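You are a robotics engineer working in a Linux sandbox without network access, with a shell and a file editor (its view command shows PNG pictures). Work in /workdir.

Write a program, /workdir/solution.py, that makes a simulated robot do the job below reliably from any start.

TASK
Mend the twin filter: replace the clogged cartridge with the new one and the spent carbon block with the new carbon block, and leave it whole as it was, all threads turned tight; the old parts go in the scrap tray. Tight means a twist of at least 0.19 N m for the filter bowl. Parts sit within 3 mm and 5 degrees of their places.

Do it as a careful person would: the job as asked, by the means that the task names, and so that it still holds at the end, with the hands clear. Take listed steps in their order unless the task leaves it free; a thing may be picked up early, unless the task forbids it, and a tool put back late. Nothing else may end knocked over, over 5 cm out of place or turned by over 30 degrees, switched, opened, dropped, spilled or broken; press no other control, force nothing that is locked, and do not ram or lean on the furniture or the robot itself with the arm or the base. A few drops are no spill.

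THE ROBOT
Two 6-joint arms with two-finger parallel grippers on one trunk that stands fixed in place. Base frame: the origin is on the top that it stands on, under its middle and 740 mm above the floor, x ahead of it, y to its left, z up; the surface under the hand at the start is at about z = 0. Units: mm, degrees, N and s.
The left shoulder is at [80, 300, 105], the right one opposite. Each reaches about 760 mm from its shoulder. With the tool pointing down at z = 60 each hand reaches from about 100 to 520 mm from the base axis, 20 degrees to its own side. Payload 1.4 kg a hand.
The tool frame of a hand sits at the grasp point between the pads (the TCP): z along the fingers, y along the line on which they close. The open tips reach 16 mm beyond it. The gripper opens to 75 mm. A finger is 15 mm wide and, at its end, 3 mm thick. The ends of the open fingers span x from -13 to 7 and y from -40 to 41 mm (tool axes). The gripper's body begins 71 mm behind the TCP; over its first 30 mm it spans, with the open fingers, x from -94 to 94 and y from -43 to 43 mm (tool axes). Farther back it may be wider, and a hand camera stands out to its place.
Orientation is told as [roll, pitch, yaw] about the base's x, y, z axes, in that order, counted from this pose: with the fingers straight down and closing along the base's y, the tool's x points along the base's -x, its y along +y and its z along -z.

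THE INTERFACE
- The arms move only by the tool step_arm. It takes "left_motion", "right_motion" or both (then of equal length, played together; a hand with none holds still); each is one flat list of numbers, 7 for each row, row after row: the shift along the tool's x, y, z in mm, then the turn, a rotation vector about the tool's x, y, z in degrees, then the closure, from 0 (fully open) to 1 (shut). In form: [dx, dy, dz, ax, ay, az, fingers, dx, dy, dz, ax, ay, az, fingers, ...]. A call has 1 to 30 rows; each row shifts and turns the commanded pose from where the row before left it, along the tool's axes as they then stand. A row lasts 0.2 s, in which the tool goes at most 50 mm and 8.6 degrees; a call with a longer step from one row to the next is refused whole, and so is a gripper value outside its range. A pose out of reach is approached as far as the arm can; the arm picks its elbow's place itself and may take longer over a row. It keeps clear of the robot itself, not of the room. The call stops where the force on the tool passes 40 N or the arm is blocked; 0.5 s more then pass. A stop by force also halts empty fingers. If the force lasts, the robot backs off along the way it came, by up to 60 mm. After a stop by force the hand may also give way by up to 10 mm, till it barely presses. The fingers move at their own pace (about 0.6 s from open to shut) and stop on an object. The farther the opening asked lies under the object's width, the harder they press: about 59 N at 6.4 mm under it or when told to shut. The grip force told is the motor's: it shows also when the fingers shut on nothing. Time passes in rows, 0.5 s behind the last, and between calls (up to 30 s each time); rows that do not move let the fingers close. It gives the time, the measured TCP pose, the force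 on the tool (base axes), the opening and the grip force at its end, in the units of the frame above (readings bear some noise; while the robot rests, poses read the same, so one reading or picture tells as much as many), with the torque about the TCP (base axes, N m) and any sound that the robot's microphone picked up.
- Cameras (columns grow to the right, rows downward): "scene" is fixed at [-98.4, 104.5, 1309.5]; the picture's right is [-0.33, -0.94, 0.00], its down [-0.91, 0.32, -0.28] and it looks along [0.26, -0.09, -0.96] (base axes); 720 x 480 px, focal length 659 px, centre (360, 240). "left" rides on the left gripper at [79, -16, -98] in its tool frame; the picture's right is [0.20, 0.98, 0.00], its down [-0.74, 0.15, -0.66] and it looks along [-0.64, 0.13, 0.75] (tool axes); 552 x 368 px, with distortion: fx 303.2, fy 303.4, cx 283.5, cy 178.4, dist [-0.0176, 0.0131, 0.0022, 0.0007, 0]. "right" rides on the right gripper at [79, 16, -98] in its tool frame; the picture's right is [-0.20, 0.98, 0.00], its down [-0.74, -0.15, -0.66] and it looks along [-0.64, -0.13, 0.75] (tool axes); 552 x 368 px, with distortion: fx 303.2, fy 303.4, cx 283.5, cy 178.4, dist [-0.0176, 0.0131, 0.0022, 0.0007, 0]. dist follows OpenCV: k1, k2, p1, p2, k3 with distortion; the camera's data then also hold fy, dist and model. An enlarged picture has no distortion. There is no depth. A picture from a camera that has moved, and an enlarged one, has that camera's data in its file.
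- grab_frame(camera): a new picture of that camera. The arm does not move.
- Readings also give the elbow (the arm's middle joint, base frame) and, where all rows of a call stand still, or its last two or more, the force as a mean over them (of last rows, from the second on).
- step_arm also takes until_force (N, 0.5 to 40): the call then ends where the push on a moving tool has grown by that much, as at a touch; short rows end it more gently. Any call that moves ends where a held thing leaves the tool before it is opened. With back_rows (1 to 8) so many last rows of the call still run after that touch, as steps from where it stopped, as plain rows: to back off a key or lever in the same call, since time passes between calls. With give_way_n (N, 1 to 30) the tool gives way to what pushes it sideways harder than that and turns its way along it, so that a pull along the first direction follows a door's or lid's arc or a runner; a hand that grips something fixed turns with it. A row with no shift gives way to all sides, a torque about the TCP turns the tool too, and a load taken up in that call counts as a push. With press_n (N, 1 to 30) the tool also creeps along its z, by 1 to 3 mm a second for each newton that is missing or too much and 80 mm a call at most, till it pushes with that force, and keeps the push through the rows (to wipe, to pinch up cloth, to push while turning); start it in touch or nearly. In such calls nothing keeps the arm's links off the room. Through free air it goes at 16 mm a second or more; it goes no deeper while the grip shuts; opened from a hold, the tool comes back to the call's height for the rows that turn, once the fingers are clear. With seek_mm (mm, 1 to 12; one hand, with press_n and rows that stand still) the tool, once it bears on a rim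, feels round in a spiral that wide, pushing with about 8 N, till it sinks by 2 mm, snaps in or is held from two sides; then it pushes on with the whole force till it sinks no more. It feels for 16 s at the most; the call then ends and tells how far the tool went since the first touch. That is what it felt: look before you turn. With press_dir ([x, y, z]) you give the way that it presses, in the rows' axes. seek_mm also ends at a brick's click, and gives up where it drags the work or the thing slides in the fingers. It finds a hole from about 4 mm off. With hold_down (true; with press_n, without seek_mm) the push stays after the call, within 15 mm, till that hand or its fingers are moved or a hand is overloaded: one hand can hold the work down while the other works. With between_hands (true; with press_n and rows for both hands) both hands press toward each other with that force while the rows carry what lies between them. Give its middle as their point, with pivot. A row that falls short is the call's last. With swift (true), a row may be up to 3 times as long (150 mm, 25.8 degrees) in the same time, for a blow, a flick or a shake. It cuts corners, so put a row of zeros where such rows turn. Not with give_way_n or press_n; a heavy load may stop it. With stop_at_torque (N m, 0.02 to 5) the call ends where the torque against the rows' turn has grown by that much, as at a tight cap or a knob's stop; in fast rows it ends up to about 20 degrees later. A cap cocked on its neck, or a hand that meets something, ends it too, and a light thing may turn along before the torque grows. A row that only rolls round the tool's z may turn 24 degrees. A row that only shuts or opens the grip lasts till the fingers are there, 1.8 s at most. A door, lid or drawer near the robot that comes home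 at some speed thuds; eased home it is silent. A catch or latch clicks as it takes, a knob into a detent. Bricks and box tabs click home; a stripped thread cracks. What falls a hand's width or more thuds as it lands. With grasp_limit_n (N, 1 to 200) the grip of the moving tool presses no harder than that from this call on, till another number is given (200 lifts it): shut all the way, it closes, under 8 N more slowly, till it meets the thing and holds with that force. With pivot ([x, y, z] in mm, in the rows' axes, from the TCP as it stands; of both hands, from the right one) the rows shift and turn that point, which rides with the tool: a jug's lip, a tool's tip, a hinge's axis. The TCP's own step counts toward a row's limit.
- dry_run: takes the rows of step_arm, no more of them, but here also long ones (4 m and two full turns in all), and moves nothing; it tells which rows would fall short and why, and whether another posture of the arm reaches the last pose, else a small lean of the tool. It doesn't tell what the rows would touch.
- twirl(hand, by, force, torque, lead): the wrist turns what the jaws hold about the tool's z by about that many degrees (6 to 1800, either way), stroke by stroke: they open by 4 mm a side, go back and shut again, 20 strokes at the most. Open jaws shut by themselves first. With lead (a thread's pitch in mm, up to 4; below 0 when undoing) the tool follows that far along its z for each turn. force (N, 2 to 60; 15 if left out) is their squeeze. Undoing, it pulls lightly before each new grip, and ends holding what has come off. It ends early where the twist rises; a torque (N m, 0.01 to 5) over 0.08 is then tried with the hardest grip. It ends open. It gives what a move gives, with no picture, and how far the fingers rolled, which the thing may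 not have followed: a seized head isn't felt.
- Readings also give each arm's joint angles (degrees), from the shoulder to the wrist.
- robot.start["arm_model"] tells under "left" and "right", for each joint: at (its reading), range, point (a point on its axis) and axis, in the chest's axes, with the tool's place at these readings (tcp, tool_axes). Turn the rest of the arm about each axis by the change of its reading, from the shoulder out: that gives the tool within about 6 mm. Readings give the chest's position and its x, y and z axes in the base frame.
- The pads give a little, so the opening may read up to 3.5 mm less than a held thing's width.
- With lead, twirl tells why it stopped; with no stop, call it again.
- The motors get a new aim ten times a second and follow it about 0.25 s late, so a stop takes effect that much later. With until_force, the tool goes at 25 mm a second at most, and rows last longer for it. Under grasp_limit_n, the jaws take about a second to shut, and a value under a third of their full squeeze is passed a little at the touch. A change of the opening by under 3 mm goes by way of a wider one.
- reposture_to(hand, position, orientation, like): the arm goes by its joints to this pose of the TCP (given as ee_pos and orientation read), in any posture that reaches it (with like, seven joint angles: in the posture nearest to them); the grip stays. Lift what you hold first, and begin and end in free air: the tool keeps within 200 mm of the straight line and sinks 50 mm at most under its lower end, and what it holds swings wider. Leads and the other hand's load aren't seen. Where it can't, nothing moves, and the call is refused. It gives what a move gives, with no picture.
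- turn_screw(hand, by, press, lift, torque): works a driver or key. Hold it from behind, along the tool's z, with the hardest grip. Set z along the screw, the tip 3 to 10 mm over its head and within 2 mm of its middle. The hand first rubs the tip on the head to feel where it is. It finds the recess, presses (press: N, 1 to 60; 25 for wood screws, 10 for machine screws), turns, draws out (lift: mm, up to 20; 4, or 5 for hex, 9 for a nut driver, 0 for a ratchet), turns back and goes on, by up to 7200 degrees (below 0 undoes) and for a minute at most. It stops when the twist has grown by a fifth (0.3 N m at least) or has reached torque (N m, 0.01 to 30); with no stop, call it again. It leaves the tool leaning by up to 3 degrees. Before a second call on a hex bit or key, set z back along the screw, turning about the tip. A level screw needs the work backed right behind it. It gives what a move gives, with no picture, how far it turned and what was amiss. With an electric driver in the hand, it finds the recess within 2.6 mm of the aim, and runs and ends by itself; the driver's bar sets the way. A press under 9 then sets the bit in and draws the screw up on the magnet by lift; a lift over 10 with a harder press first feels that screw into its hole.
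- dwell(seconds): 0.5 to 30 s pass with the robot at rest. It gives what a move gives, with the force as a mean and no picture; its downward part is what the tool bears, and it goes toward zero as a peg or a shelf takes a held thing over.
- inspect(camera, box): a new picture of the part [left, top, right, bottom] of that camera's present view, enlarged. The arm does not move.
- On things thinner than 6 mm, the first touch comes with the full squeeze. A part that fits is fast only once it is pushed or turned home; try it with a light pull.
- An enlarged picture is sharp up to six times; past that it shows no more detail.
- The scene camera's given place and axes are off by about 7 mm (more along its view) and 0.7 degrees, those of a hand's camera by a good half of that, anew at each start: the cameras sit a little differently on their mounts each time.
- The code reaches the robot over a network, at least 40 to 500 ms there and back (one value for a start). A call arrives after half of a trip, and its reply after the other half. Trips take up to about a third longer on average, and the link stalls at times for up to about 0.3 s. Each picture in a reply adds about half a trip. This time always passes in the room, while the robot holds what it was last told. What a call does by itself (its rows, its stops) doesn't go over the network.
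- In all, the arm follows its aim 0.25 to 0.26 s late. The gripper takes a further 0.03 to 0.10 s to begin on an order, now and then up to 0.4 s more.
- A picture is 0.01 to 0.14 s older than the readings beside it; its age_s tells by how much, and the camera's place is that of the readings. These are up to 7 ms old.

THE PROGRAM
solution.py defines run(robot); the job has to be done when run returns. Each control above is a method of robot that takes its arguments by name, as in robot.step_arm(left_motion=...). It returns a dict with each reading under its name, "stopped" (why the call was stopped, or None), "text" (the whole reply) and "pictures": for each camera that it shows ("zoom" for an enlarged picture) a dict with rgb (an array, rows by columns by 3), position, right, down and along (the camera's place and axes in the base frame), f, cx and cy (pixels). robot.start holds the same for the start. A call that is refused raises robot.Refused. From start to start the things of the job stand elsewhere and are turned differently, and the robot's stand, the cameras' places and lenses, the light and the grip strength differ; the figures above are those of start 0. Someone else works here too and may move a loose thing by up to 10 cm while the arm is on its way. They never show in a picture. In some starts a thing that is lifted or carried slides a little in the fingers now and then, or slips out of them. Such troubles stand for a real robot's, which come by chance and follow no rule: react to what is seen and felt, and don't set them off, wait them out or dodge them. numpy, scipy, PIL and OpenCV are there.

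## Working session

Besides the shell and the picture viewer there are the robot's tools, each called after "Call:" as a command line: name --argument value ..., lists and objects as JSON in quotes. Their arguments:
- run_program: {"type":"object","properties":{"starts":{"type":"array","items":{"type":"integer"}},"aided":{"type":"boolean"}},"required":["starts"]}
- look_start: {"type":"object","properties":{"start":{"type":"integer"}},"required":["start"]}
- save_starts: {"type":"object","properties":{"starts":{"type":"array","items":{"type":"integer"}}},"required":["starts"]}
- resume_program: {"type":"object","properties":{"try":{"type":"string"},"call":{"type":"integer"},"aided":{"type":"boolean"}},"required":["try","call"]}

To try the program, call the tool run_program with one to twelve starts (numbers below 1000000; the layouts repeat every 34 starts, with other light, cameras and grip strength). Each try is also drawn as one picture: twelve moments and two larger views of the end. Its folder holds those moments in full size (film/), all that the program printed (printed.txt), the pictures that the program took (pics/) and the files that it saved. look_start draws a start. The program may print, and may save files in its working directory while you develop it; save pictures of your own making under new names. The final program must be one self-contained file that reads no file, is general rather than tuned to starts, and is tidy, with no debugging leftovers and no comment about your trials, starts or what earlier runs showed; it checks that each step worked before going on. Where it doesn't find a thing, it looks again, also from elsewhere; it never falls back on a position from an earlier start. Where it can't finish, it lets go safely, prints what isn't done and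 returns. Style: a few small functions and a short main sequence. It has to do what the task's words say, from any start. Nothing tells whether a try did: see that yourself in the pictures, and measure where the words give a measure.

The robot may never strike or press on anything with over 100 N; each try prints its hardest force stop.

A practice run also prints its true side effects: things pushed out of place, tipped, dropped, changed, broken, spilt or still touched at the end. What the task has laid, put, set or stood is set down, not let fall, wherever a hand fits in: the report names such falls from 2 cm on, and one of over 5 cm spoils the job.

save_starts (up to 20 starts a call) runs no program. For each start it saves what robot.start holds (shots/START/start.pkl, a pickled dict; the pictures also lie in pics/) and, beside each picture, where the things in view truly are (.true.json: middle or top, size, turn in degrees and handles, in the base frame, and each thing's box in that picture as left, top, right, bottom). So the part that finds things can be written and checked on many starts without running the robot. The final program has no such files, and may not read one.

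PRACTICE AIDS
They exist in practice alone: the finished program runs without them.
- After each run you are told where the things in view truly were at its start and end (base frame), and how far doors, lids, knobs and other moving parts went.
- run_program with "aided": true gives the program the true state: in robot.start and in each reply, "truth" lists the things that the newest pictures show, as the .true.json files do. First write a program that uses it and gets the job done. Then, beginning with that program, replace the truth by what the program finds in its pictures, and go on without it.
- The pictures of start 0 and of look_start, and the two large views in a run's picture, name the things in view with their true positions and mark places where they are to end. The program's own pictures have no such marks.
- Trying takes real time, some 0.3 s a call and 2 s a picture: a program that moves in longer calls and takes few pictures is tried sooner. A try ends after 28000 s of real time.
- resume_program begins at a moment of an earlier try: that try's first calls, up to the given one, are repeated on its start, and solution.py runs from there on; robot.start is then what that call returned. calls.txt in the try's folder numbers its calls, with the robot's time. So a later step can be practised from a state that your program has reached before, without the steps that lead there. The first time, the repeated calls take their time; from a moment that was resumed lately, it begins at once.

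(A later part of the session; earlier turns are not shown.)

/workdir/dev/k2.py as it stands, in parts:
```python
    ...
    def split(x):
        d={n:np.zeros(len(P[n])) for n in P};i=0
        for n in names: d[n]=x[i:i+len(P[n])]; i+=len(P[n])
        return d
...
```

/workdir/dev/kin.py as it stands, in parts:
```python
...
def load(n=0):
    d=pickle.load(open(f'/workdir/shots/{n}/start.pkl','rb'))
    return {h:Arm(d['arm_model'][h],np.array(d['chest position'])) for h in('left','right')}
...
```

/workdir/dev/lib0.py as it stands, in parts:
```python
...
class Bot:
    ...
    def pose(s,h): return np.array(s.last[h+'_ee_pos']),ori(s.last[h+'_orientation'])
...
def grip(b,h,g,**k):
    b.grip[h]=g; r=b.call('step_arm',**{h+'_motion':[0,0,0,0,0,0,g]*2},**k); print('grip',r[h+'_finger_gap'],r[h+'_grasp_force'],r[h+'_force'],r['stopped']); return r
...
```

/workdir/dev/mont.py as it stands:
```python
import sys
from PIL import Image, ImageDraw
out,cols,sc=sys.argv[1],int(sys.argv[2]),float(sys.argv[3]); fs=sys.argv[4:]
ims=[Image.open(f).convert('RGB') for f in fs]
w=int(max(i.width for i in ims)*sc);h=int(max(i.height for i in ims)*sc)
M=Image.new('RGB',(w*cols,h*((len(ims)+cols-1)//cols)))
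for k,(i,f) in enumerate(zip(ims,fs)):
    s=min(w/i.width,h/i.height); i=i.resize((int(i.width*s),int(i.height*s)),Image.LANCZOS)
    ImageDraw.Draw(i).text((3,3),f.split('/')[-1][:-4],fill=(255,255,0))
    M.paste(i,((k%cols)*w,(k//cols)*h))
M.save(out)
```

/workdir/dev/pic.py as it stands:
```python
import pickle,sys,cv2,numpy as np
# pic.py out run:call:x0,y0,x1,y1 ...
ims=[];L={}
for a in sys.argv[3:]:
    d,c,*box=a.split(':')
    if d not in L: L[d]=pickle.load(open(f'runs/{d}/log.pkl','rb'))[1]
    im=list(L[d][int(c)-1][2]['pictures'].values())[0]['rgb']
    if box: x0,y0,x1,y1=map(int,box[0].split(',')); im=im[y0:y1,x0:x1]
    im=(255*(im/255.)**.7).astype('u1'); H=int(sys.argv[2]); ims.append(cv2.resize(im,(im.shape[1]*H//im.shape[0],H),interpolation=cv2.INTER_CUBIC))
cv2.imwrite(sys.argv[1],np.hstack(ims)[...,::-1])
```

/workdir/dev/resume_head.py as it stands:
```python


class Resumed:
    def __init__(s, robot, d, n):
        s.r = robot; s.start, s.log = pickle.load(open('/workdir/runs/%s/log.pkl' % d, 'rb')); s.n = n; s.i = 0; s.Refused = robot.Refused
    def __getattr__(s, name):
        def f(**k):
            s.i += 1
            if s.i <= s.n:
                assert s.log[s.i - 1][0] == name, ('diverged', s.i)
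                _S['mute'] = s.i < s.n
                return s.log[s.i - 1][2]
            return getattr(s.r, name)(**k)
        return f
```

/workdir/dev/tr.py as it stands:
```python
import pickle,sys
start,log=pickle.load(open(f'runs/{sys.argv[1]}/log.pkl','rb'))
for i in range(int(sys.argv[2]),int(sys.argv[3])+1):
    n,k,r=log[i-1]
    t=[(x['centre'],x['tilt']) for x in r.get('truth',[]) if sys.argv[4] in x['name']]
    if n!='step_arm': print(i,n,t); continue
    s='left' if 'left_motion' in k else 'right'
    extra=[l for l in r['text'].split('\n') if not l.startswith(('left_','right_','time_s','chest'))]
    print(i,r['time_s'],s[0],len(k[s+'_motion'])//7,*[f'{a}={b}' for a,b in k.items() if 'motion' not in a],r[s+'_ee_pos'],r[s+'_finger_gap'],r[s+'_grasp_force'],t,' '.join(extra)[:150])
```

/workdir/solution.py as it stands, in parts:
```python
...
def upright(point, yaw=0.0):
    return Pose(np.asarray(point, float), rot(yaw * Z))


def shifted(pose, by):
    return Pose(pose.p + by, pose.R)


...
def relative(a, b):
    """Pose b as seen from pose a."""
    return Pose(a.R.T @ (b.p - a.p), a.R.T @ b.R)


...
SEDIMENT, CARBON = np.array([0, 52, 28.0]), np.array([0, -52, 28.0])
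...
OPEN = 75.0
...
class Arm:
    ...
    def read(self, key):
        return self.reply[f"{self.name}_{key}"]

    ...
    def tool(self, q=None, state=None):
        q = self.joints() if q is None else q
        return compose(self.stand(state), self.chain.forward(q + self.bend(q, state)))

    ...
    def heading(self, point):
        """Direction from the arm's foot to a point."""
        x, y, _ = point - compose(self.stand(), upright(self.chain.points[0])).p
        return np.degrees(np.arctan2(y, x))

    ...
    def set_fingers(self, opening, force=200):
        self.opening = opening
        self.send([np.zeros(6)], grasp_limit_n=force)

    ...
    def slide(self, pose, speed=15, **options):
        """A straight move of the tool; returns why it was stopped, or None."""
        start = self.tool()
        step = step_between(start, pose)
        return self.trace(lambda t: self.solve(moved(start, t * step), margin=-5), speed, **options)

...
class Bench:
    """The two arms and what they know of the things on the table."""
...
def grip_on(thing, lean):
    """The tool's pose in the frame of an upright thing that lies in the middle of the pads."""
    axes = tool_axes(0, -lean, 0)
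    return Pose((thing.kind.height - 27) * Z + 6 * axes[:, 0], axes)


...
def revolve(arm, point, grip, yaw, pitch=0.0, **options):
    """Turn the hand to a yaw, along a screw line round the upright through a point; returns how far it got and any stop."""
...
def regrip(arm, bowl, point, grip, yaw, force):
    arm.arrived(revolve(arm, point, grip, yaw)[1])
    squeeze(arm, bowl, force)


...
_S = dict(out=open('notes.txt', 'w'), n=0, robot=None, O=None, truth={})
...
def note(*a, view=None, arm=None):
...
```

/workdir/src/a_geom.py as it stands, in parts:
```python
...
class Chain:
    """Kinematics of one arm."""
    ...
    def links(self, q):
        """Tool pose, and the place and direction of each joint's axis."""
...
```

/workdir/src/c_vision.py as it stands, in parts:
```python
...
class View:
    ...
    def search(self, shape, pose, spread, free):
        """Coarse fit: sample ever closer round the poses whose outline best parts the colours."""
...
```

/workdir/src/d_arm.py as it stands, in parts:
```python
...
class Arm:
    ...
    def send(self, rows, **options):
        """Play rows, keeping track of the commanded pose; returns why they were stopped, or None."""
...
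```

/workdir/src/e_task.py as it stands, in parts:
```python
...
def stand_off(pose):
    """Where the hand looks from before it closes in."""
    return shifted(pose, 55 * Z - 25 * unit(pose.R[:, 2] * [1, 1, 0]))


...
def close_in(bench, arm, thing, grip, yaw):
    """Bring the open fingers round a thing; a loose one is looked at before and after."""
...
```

View /workdir/m0.png

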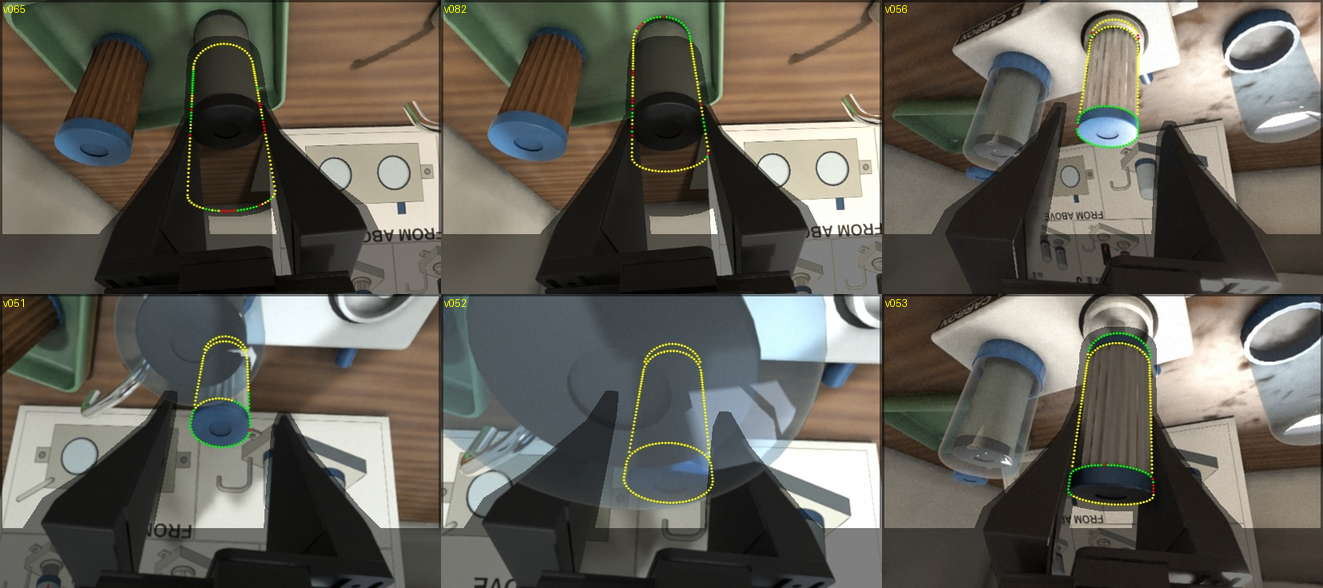

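```bash
cd /workdir; grep -v learn runs/018_start12/notes.txt | awk '$1>=196 && $1<=250' | grep -vE 'squeeze' | cut -c1-140 | head -30; python dev/tr.py 018_start12 240 240 'xx' | cut -c1-330; python - <<'E'
import pickle
for d,a in (('018_start9',259),('018_start7',82)):
    start,log=pickle.load(open(f'/workdir/runs/{d}/log.pkl','rb'))
    print(d,[(i,k['camera'][0]) for i,(n,k,r) in enumerate(log,1) if n=='grab_frame' and i>a])
print(log[-5][2]['truth'][2])
E
```

```text
 197   329 revolved 198.40 [ 1.   3.1 -0.6] [1.0, 1.7, -0.7] [-0.82, 0.12, -0.14] |fbo 0,-52,30 y108 t0 |sbl 0,-52,28 y-90 t0
 199   336 revolved -199.52 [-1.4 -1.5 -1.3] [-1.5, -2.9, -0.5] [0.02, -0.05, 0.04] |fbo 0,-52,30 y108 t0 |sbl 0,-52,28 y-90 t0
 201   343 revolved 198.06 [-0.8  2.7  0.4] [3.1, 3.0, 2.0] [-0.85, 0.51, -0.08] |fbo 0,-52,32 y-54 t0 |sbl 0,-52,28 y-90 t0
 203   350 revolved -199.10 [-1.1 -1.3 -0.9] [1.7, 1.6, 1.3] [-0.02, 0.02, 0.02] |fbo 0,-52,32 y-54 t0 |sbl 0,-52,28 y-90 t0
 205   357 revolved 197.95 [-0.5  2.6  1.1] [3.4, 3.4, 0.9] [-0.74, 0.54, -0.01] |fbo 0,-52,34 y144 t0 |sbl 0,-52,28 y-90 t0
 207   364 revolved -198.99 [ 0.4 -2.7 -2.1] [0.6, 1.3, 0.4] [0.01, 0.0, 0.06] |fbo 0,-52,34 y143 t0 |sbl 0,-52,28 y-90 t0
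 209   371 revolved 199.50 [1.1 3.  0.7] [-2.1, -1.6, -0.8] [0.02, -0.05, -0.01] |fbo -1,-52,35 y-17 t1 |sbl 0,-52,28 y-90 t0
 210   372 pull 5.56 [0.4, -1.0, -1.1] |fbo -1,-52,40 y-17 t1 |sbl 0,-52,28 y-90 t0
 212   379 revolved -198.99 [-0.1 -2.8 -1.2] [-2.1, -3.7, -0.7] [0.03, 0.02, 0.02] |fbo 0,-52,35 y-17 t0 |sbl 0,-52,28 y-90 t0
 214   382 right stopped  the torque grew by the amount asked [0.5, -4.2, -4.4] [0.27, -0.01, -0.03]
 214   382 revolved 4.91 [0. 0. 0.] [0.5, -4.2, -4.4] [0.27, -0.01, -0.03] |fbo 0,-52,35 y-21 t0 |sbl 0,-52,28 y-90 t0
 215   384 right stopped  the force on the tool changed by as much as was asked [0.1, -0.3, -0.5] [0.18, -0.11, -0.04]
 215   384 pull 2.06 [0.1, -0.3, -0.5] |fbo 0,-52,35 y-21 t0 |sbl 0,-52,28 y-90 t0
 217   385 revolved -4.28 [-1.1 -1.4 -0.8] [0.2, -0.9, -0.3] [-0.03, 0.01, 0.02] |fbo 0,-52,35 y-21 t0 |sbl 0,-52,28 y-90 t0
 219   388 right stopped  the torque grew by the amount asked [-1.8, -3.0, 0.0] [0.21, -0.04, -0.06]
 219   388 revolved 4.78 [0. 0. 0.] [-1.8, -3.0, 0.0] [0.21, -0.04, -0.06] |fbo 0,-52,35 y-20 t0 |sbl 0,-52,28 y-90 t0
 220   390 right stopped  the force on the tool changed by as much as was asked [0.0, 0.6, 1.4] [0.15, -0.08, 0.04]
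 220   390 pull 0.26 [0.0, 0.6, 1.4] |fbo 0,-52,35 y-20 t0 |sbl 0,-52,28 y-90 t0
 222   392 revolved -3.90 [-1.4 -1.6 -0.9] [-1.3, -2.9, -1.3] [0.02, 0.01, 0.01] |fbo 0,-52,35 y-19 t0 |sbl 0,-52,28 y-90 t0
 224   394 right stopped  the torque grew by the amount asked [0.5, -2.5, -0.9] [0.07, 0.04, -0.09]
 224   394 revolved 5.09 [0. 0. 0.] [0.5, -2.5, -0.9] [0.07, 0.04, -0.09] |fbo 0,-52,35 y-21 t0 |sbl 0,-52,28 y-90 t0
 225   396 right stopped  the force on the tool changed by as much as was asked [1.3, 0.9, 1.0] [-0.08, 0.1, -0.03]
 225   396 pull 0.14 [1.3, 0.9, 1.0] |fbo 0,-52,35 y-20 t0 |sbl 0,-52,28 y-90 t0
 227   398 revolved -4.80 [ 1.1 -0.2 -1.6] [1.2, 1.3, 1.1] [-0.01, -0.01, 0.03] |fbo 0,-52,35 y-21 t0 |sbl 0,-52,28 y-90 t0
 229   400 right stopped  the torque grew by the amount asked [2.3, -0.3, 1.1] [-0.22, 0.35, -0.08]
 229   400 revolved 5.82 [0. 0. 0.] [2.3, -0.3, 1.1] [-0.22, 0.35, -0.08] |fbo 0,-52,35 y-19 t0 |sbl 0,-52,28 y-90 t0
 230   402 right stopped  the force on the tool changed by as much as was asked [-1.8, -1.9, -0.6] [0.06, 0.03, 0.03]
 230   402 pull 1.04 [-1.8, -1.9, -0.6] |fbo -1,-52,36 y-19 t1 |sbl 0,-52,28 y-90 t0
 232   404 revolved -7.05 [-0.8  0.4  0.2] [-3.0, -3.0, -0.4] [0.0, -0.04, 0.05] |fbo 0,-52,35 y-19 t0 |sbl 0,-52,28 y-90 t0
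 234   406 right stopped  the torque grew by the amount asked [0.1, -1.4, -0.4] [0.04, 0.2, -0.05]
240 417.8 r 3 until_force=10 [314.3, -43.2, 114.3] 55.1 56.3 [] right hand out of reach, approached as far as the arm can: row 3 (row 3: joint 4 at its end (1 is at the shoulder); short by 5.0 mm and 0.0 degrees) r
018_start9 [(263, 'r'), (266, 'r'), (269, 'r'), (272, 'r'), (276, 'l'), (279, 'l'), (282, 'l'), (286, 'r'), (289, 'r'), (292, 'r'), (295, 'r'), (299, 'l'), (302, 'l'), (305, 'l'), (309, 'r'), (312, 'r'), (315, 'r'), (318, 'r')]
018_start7 [(87, 'r'), (90, 'r'), (93, 'r'), (96, 'r'), (100, 'l'), (103, 'l'), (106, 'l'), (110, 'r'), (113, 'r'), (116, 'r'), (119, 'r'), (123, 'l'), (126, 'l'), (129, 'l'), (133, 'r'), (136, 'r'), (139, 'r'), (142, 'r')]
{'name': 'filter bowl', 'centre': [382.0, 91.0, 29.0], 'size': [59.0, 59.0, 102.0], 'yaw': -94.0, 'tilt': 91, 'foot_top_z': [-5.0, 63.0]}
```

```bash
cd /workdir; python dev/pic.py m0.png 300 018_start9:269 018_start9:272 018_start9:282; python dev/pic.py m1.png 300 018_start7:96 018_start7:103 018_start7:106; python dev/pic.py m2.png 300 018_start9:295 018_start9:318 018_start7:129; python dev/mont.py m3.png 1 1 m0.png m1.png m2.png
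```

```text
(no output)
```

View /workdir/m3.png

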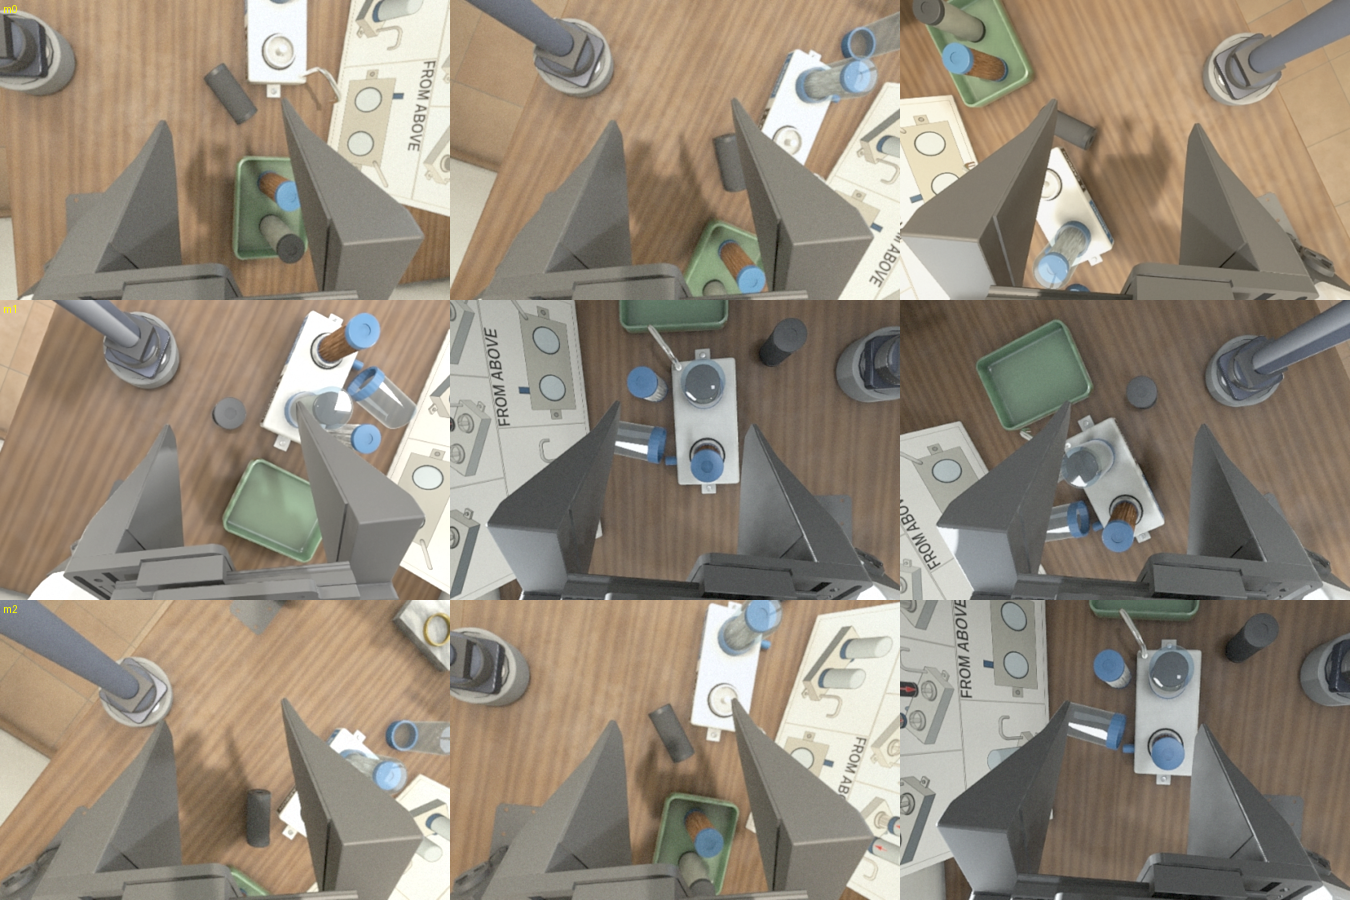

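```bash
cd /workdir; python - <<'E'
import pickle,cv2,numpy as np
start,log=pickle.load(open('/workdir/runs/018_start9/log.pkl','rb'))
ims=[]
for i,(n,k,r) in enumerate(log,1):
    if n=='grab_frame' and i>259:
        p=list(r['pictures'].values())[0]
        q=np.array([p['right'],p['down'],p['along']])@(np.array([282,-50,21])-p['position']); u,v=(q[:2]/q[2]*p['f']+[p['cx'],p['cy']]).astype(int)
        if 50<u<500 and 50<v<300:
            c=p['rgb'][v-48:v+48,u-48:u+48].astype(float); c=(255*np.clip(c/130,0,1)**.8).astype('u1'); ims.append(cv2.resize(c,(240,240),interpolation=cv2.INTER_CUBIC))
ims=ims[:12]+[np.zeros_like(ims[0])]*(12-len(ims))
cv2.imwrite('m0.png',np.vstack([np.hstack(ims[:6]),np.hstack(ims[6:])])[...,::-1])
m=start['arm_model']['left']; print(m['range'])
E
```

```text
[[-148.0, 173.0], [-88.0, 118.0], [0.0, 0.0], [2.0, 175.0], [-88.0, 88.0], [2.0, 178.0], [-118.0, 118.0]]
```

View /workdir/m0.png

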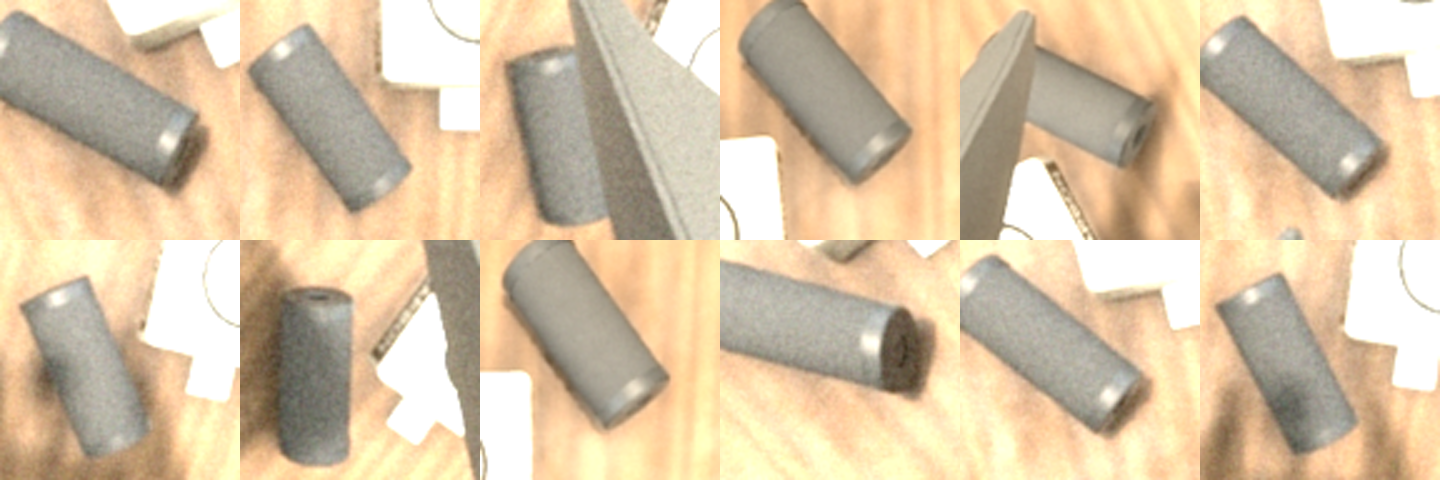

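```bash
cd /workdir; cat > dev/mkexp.py <<'E'
"""mkexp.py RUN N exp.py: solution.py = that run's program replayed to call N, then experiment(bench)."""
import sys
d,n,f=sys.argv[1:4]
s=open(f'/workdir/runs/{d}/solution.py').read()+open('/workdir/dev/resume_head.py').read()+open(f).read()+f'''
class Cut(BaseException): pass
_init=Bench.__init__
def _i(self,robot): _S['bench']=self; _init(self,robot)
Bench.__init__=_i
class CutOnce(Resumed):
    cut=False
    def __getattr__(s,name):
        if s.i=={n} and not s.cut: s.cut=True; raise Cut
        return Resumed.__getattr__(s,name)
_run2=run
def run(robot):
    try: _run2(CutOnce(robot,'{d}',{n}))
    except Cut: pass
    _S['mute']=False
    try: experiment(_S['bench'])
    except Exception: traceback.print_exc(file=__import__('sys').stdout)
    r=_S['robot']; pickle.dump((r.start,r.log),open('log.pkl','wb'))
'''
open('/workdir/solution.py','w').write(s)
E
cat > /tmp/e1.py <<'E'

def experiment(b):
    arm=b.right; bowl=b.bowls[1]; loose=CARBON+6.5*Z
    g=relative(upright(loose),arm.tool()); lean=np.degrees(np.arccos(-g.R[2,2])); grip=grip_on(bowl,lean); h=arm.heading(loose)
    _S['loud']=True
    arm.set_fingers(OPEN)
    regrip(arm,bowl,loose,grip,h,35)
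    revolve(arm,loose-Z,grip,h-80,3,stop_at_torque=0.4)
    revolve(arm,loose+1.5*Z,grip,h+60,3,stop_at_torque=1.0)
    arm.slide(shifted(arm.tool(),14*Z),4,lead=True,until_force=10)
    note('pull',arm.tool().p[2]-grip.p[2]-loose[2],arm=arm)
E
python dev/mkexp.py 018_start12 220 /tmp/e1.py; tail -3 runs/018_start12/calls.txt; grep twist runs/018_start12/notes.txt | cut -c1-140
```

```text
361 606.5 s grab_frame
362 607.8 s step_arm
363 610.2 s step_arm
 182   299 twist [0.02, -0.17, 0.23] -65.46 |nca 0,52,28 y-135 t0 |fbo 0,52,29 y-111 t0
 183   300 twist [-0.03, 0.07, 0.33] -65.97 |nca 0,52,28 y-135 t0 |fbo 0,52,29 y-111 t0
 184   301 twist [0.17, -0.09, 0.48] -67.21 |nca 0,52,28 y-135 t0 |fbo 0,52,29 y-112 t0
 356   602 twist [0.51, -0.14, 0.27] -14.24 |nbl 0,-52,28 y-69 t0 |fbo 0,-52,29 y-29 t0
 357   603 twist [0.38, -0.02, 0.49] -14.60 |nbl 0,-52,28 y-69 t0 |fbo 0,-52,29 y-29 t0
```

Call:
resume_program --try "018_start12" --call 220 --aided true

```text
start 12: the program ran to its end; ended at 416 s after 6 calls; force stops 0; side effects: wf bowl carbon is still touched; picture: runs/019_start12/film.png
truly, at the start (base frame, mm): new cartridge middle [161.0, -196.0, 46.0], turned -142.0 degrees; new carbon block middle [256.0, -273.0, 46.0], turned -174.0 degrees; filter bowl middle [310.0, 72.0, 80.0], turned -90.0 degrees; filter bowl middle [310.0, -32.0, 80.0], turned -90.0 degrees; clogged cartridge middle [310.0, 72.0, 74.0], turned -90.0 degrees; spent carbon block middle [310.0, -32.0, 74.0], turned -90.0 degrees; scrap top [410.0, -216.0, 4.0], turned -94.0 degrees; scrap tray middle [410.0, -216.0, 15.0], turned -94.0 degrees; cross screwdriver middle [435.0, 440.0, 15.0], turned -90.0 degrees; bare marble slab middle [300.0, 500.0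, 16.0], turned -90.0 degrees; twin filter leaflet middle [606.0, -141.0, 133.0], turned -89.0 degrees; finished plate stand middle [620.0, 560.0, 64.0], turned -90.0 degrees
truly, at the end (base frame, mm): new cartridge middle [310.0, 72.0, 74.0], turned -135.0 degrees; new carbon block middle [256.0, -273.0, 46.0], turned -174.0 degrees; filter bowl middle [310.0, 72.0, 80.0], turned -112.0 degrees; filter bowl middle [310.0, -34.0, 101.0], turned 40.0 degrees; clogged cartridge middle [415.0, -177.0, 50.0], turned -112.0 degrees; spent carbon block middle [310.0, -32.0, 74.0], turned -90.0 degrees; scrap tray middle [410.0, -216.0, 15.0], turned -94.0 degrees; cross screwdriver middle [435.0, 440.0, 15.0], turned -90.0 degrees; bare marble slab middle [300.0, 500.0, 16.0], turned -90.0 degrees; twin filter leaflet middle [606.0, -141.0, 133.0], turned -89.0 degrees; finished plate stand middle [620.0, 560.0, 64.0], turned -90.0 degrees
 222   406 revolved 95.74 [0.8 0.8 0.5] [0.6, 1.3, 0.7] [-0.03, 0.01, -0.03] |fbo 0,-52,35 y-20 t0 |sbl 0,-52,28 y-90 t0
 223   407 squeeze 55.80 33.40 [0.0, 1.5, 0.6]
 224   410 revolved -79.10 [ 0.4 -2.2  0.1] [-0.9, -1.3, 0.2] [-0.46, 0.19, 0.07] |fbo 0,-52,34 y-99 t0 |sbl 0,-52,28 y-90 t0
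 225   414 revolved 138.89 [1.  2.2 1. ] [-0.4, 0.1, -0.9] [-0.02, -0.03, -0.03] |fbo 0,-53,37 y40 t0 |sbl 0,-52,28 y-90 t0
 226   416 pull 14.60 |fbo 0,-54,50 y40 t0 |sbl 0,-52,28 y-90 t0
```

```bash
cd /workdir; cat > /tmp/e2.py <<'E'

def experiment(b):
    for arm,bowl,lean in ((b.left,b.bowls[0],14),(b.right,b.bowls[1],22)):
        grip=grip_on(bowl,lean); p=bowl.pose.p; h=arm.heading(p)
        close_in(b,arm,bowl,grip,h-20)
        regrip(arm,bowl,p,grip,h,35)
        out=[]
        for k in range(22):
            arm.send([np.append(np.zeros(3), (0.7 if k<12 else 3)*arm.tool().R[2])])
            t=[x['yaw'] for x in arm.reply['truth'] if x['name']=='filter bowl' and abs(x['centre'][1]-(72 if arm is b.left else -32))<9]
            out.append('%s:%.2f'%(t and int(t[0]),arm.read('ft_torque')[2]))
        print(arm.name,*out)
        arm.set_fingers(OPEN); arm.slide(stand_off(arm.tool()))
E
python dev/mkexp.py 018_start12 362 /tmp/e2.py
```

```text
(no output)
```

Call:
resume_program --try "018_start12" --call 362 --aided true

```text
start 12: the program ran to its end; ended at 691 s after 65 calls; force stops 0; side effects: none; picture: runs/020_start12/film.png
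truly, at the start (base frame, mm): new cartridge middle [161.0, -196.0, 46.0], turned -142.0 degrees; new carbon block middle [256.0, -273.0, 46.0], turned -174.0 degrees; filter bowl middle [310.0, 72.0, 80.0], turned -90.0 degrees; filter bowl middle [310.0, -32.0, 80.0], turned -90.0 degrees; clogged cartridge middle [310.0, 72.0, 74.0], turned -90.0 degrees; spent carbon block middle [310.0, -32.0, 74.0], turned -90.0 degrees; scrap top [410.0, -216.0, 4.0], turned -94.0 degrees; scrap tray middle [410.0, -216.0, 15.0], turned -94.0 degrees; cross screwdriver middle [435.0, 440.0, 15.0], turned -90.0 degrees; bare marble slab middle [300.0, 500.0, 16.0], turned -90.0 degrees; twin filter leaflet middle [606.0, -141.0, 133.0], turned -89.0 degrees; finished plate stand middle [620.0, 560.0, 64.0], turned -90.0 degrees
truly, at the end (base frame, mm): new cartridge middle [310.0, 72.0, 74.0], turned -135.0 degrees; new carbon block middle [310.0, -32.0, 74.0], turned -69.0 degrees; filter bowl middle [310.0, 72.0, 80.0], turned -76.0 degrees; filter bowl middle [310.0, -32.0, 80.0], turned 7.0 degrees; clogged cartridge middle [415.0, -177.0, 50.0], turned -112.0 degrees; scrap top [410.0, -216.0, 4.0], turned -94.0 degrees; scrap tray middle [410.0, -216.0, 15.0], turned -94.0 degrees; cross screwdriver middle [435.0, 440.0, 15.0], turned -90.0 degrees; bare marble slab middle [300.0, 500.0, 16.0], turned -90.0 degrees; twin filter leaflet middle [606.0, -141.0, 133.0], turned -89.0 degrees; finished plate stand middle [620.0, 560.0, 64.0], turned -90.0 degrees
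left -112:-0.06 -112:-0.20 -112:-0.33 -112:-0.31 -111:-0.32 -111:-0.31 -110:-0.33 -109:-0.34 -109:-0.35 -108:-0.37 -107:-0.35 -107:-0.35 -103:-0.29 -100:-0.21 -97:-0.18 -94:-0.18 -91:-0.08 -88:-0.12 -84:-0.06 -81:-0.04 -79:-0.07 -76:-0.04
right -29:-0.10 -29:-0.24 -29:-0.30 -28:-0.28 -28:-0.29 -28:-0.33 -26:-0.27 -26:-0.34 -25:-0.31 -25:-0.34 -24:-0.43 -24:-0.32 -20:-0.28 -17:-0.27 -14:-0.24 -11:-0.21 -8:-0.13 -5:-0.09 -1:-0.13 1:-0.05 4:-0.05 7:-0.04
```

```bash
cd /workdir; cp -r src /tmp/src_v1; python - <<'E'
import glob,re,numpy as np
np.set_printoptions(precision=1,suppress=True)
num=lambda s:np.array([float(x) for x in re.search(r'\[([^\]]*)\]',s).group(1).split()])
A=[]
for f in sorted(glob.glob('runs/01[78]_*/notes.txt')):
    L=open(f).read().split('\n')
    for i,l in enumerate(L):
        if 'fit socket' in l:
            sh,c=map(float,l.split()[4:6]); d=num(l)*(sh>.5 and c>30)
            low=[m for m in L[i:i+6] if 'lowered' in m]
            e=num(low[0]); A.append([*e[:2],*(e+d)[:2],'|nb' in low[0],e[2]])
A=np.array(A)
for k in (0,1):
    B=A[A[:,4]==k]; print(len(B),'with: mean',B[:,:2].mean(0),'rms',np.sqrt((B[:,:2]**2).sum(1).mean()).round(1),'max',np.hypot(*B[:,:2].T).max().round(1),'| without: mean',B[:,2:4].mean(0),'rms',np.sqrt((B[:,2:4]**2).sum(1).mean()).round(1),'max',np.hypot(*B[:,2:4].T).max().round(1), B[:,5].max())
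E
grep -h 'plan ' runs/01[78]_*/notes.txt | awk '{print $(NF-2)}' | sort -n | head -12 | tr '\n' ' '
python - <<'E'
import pickle,sys
exec(open('/workdir/src/a_geom.py').read())
s=pickle.load(open('/workdir/shots/0/start.pkl','rb'))
c=Chain(s['arm_model']['left'],np.array(s['chest position']))
t,p,a=c.links(np.array([0,0,90,88,90,0.])); print(np.round((p-t.p)@t.R), p.round(), t.p.round())
E
```

```text
21 with: mean [0.8 0.4] rms 1.9 max 3.2 | without: mean [0.9 0.2] rms 1.7 max 3.0 0.9
12 with: mean [ 1.5 -1.2] rms 2.6 max 3.4 | without: mean [ 0.6 -0.9] rms 2.0 max 2.5 1.6
0.87 2.24 2.31 2.51 2.57 2.68 7.17 9.54 13.33 13.33 13.68 13.68 [[ 234.   -0.  115.]
 [ 212.   -0.   75.]
 [ 203.   -0. -189.]
 [ -44.   -0. -240.]
 [ -83.    0. -166.]
 [ -44.    0. -131.]] [[ 60. 300.  64.]
 [ 80. 300. 105.]
 [ 80. 300. 369.]
 [325. 300. 429.]
 [367. 300. 357.]
 [329. 300. 320.]] [289. 300. 187.]
```

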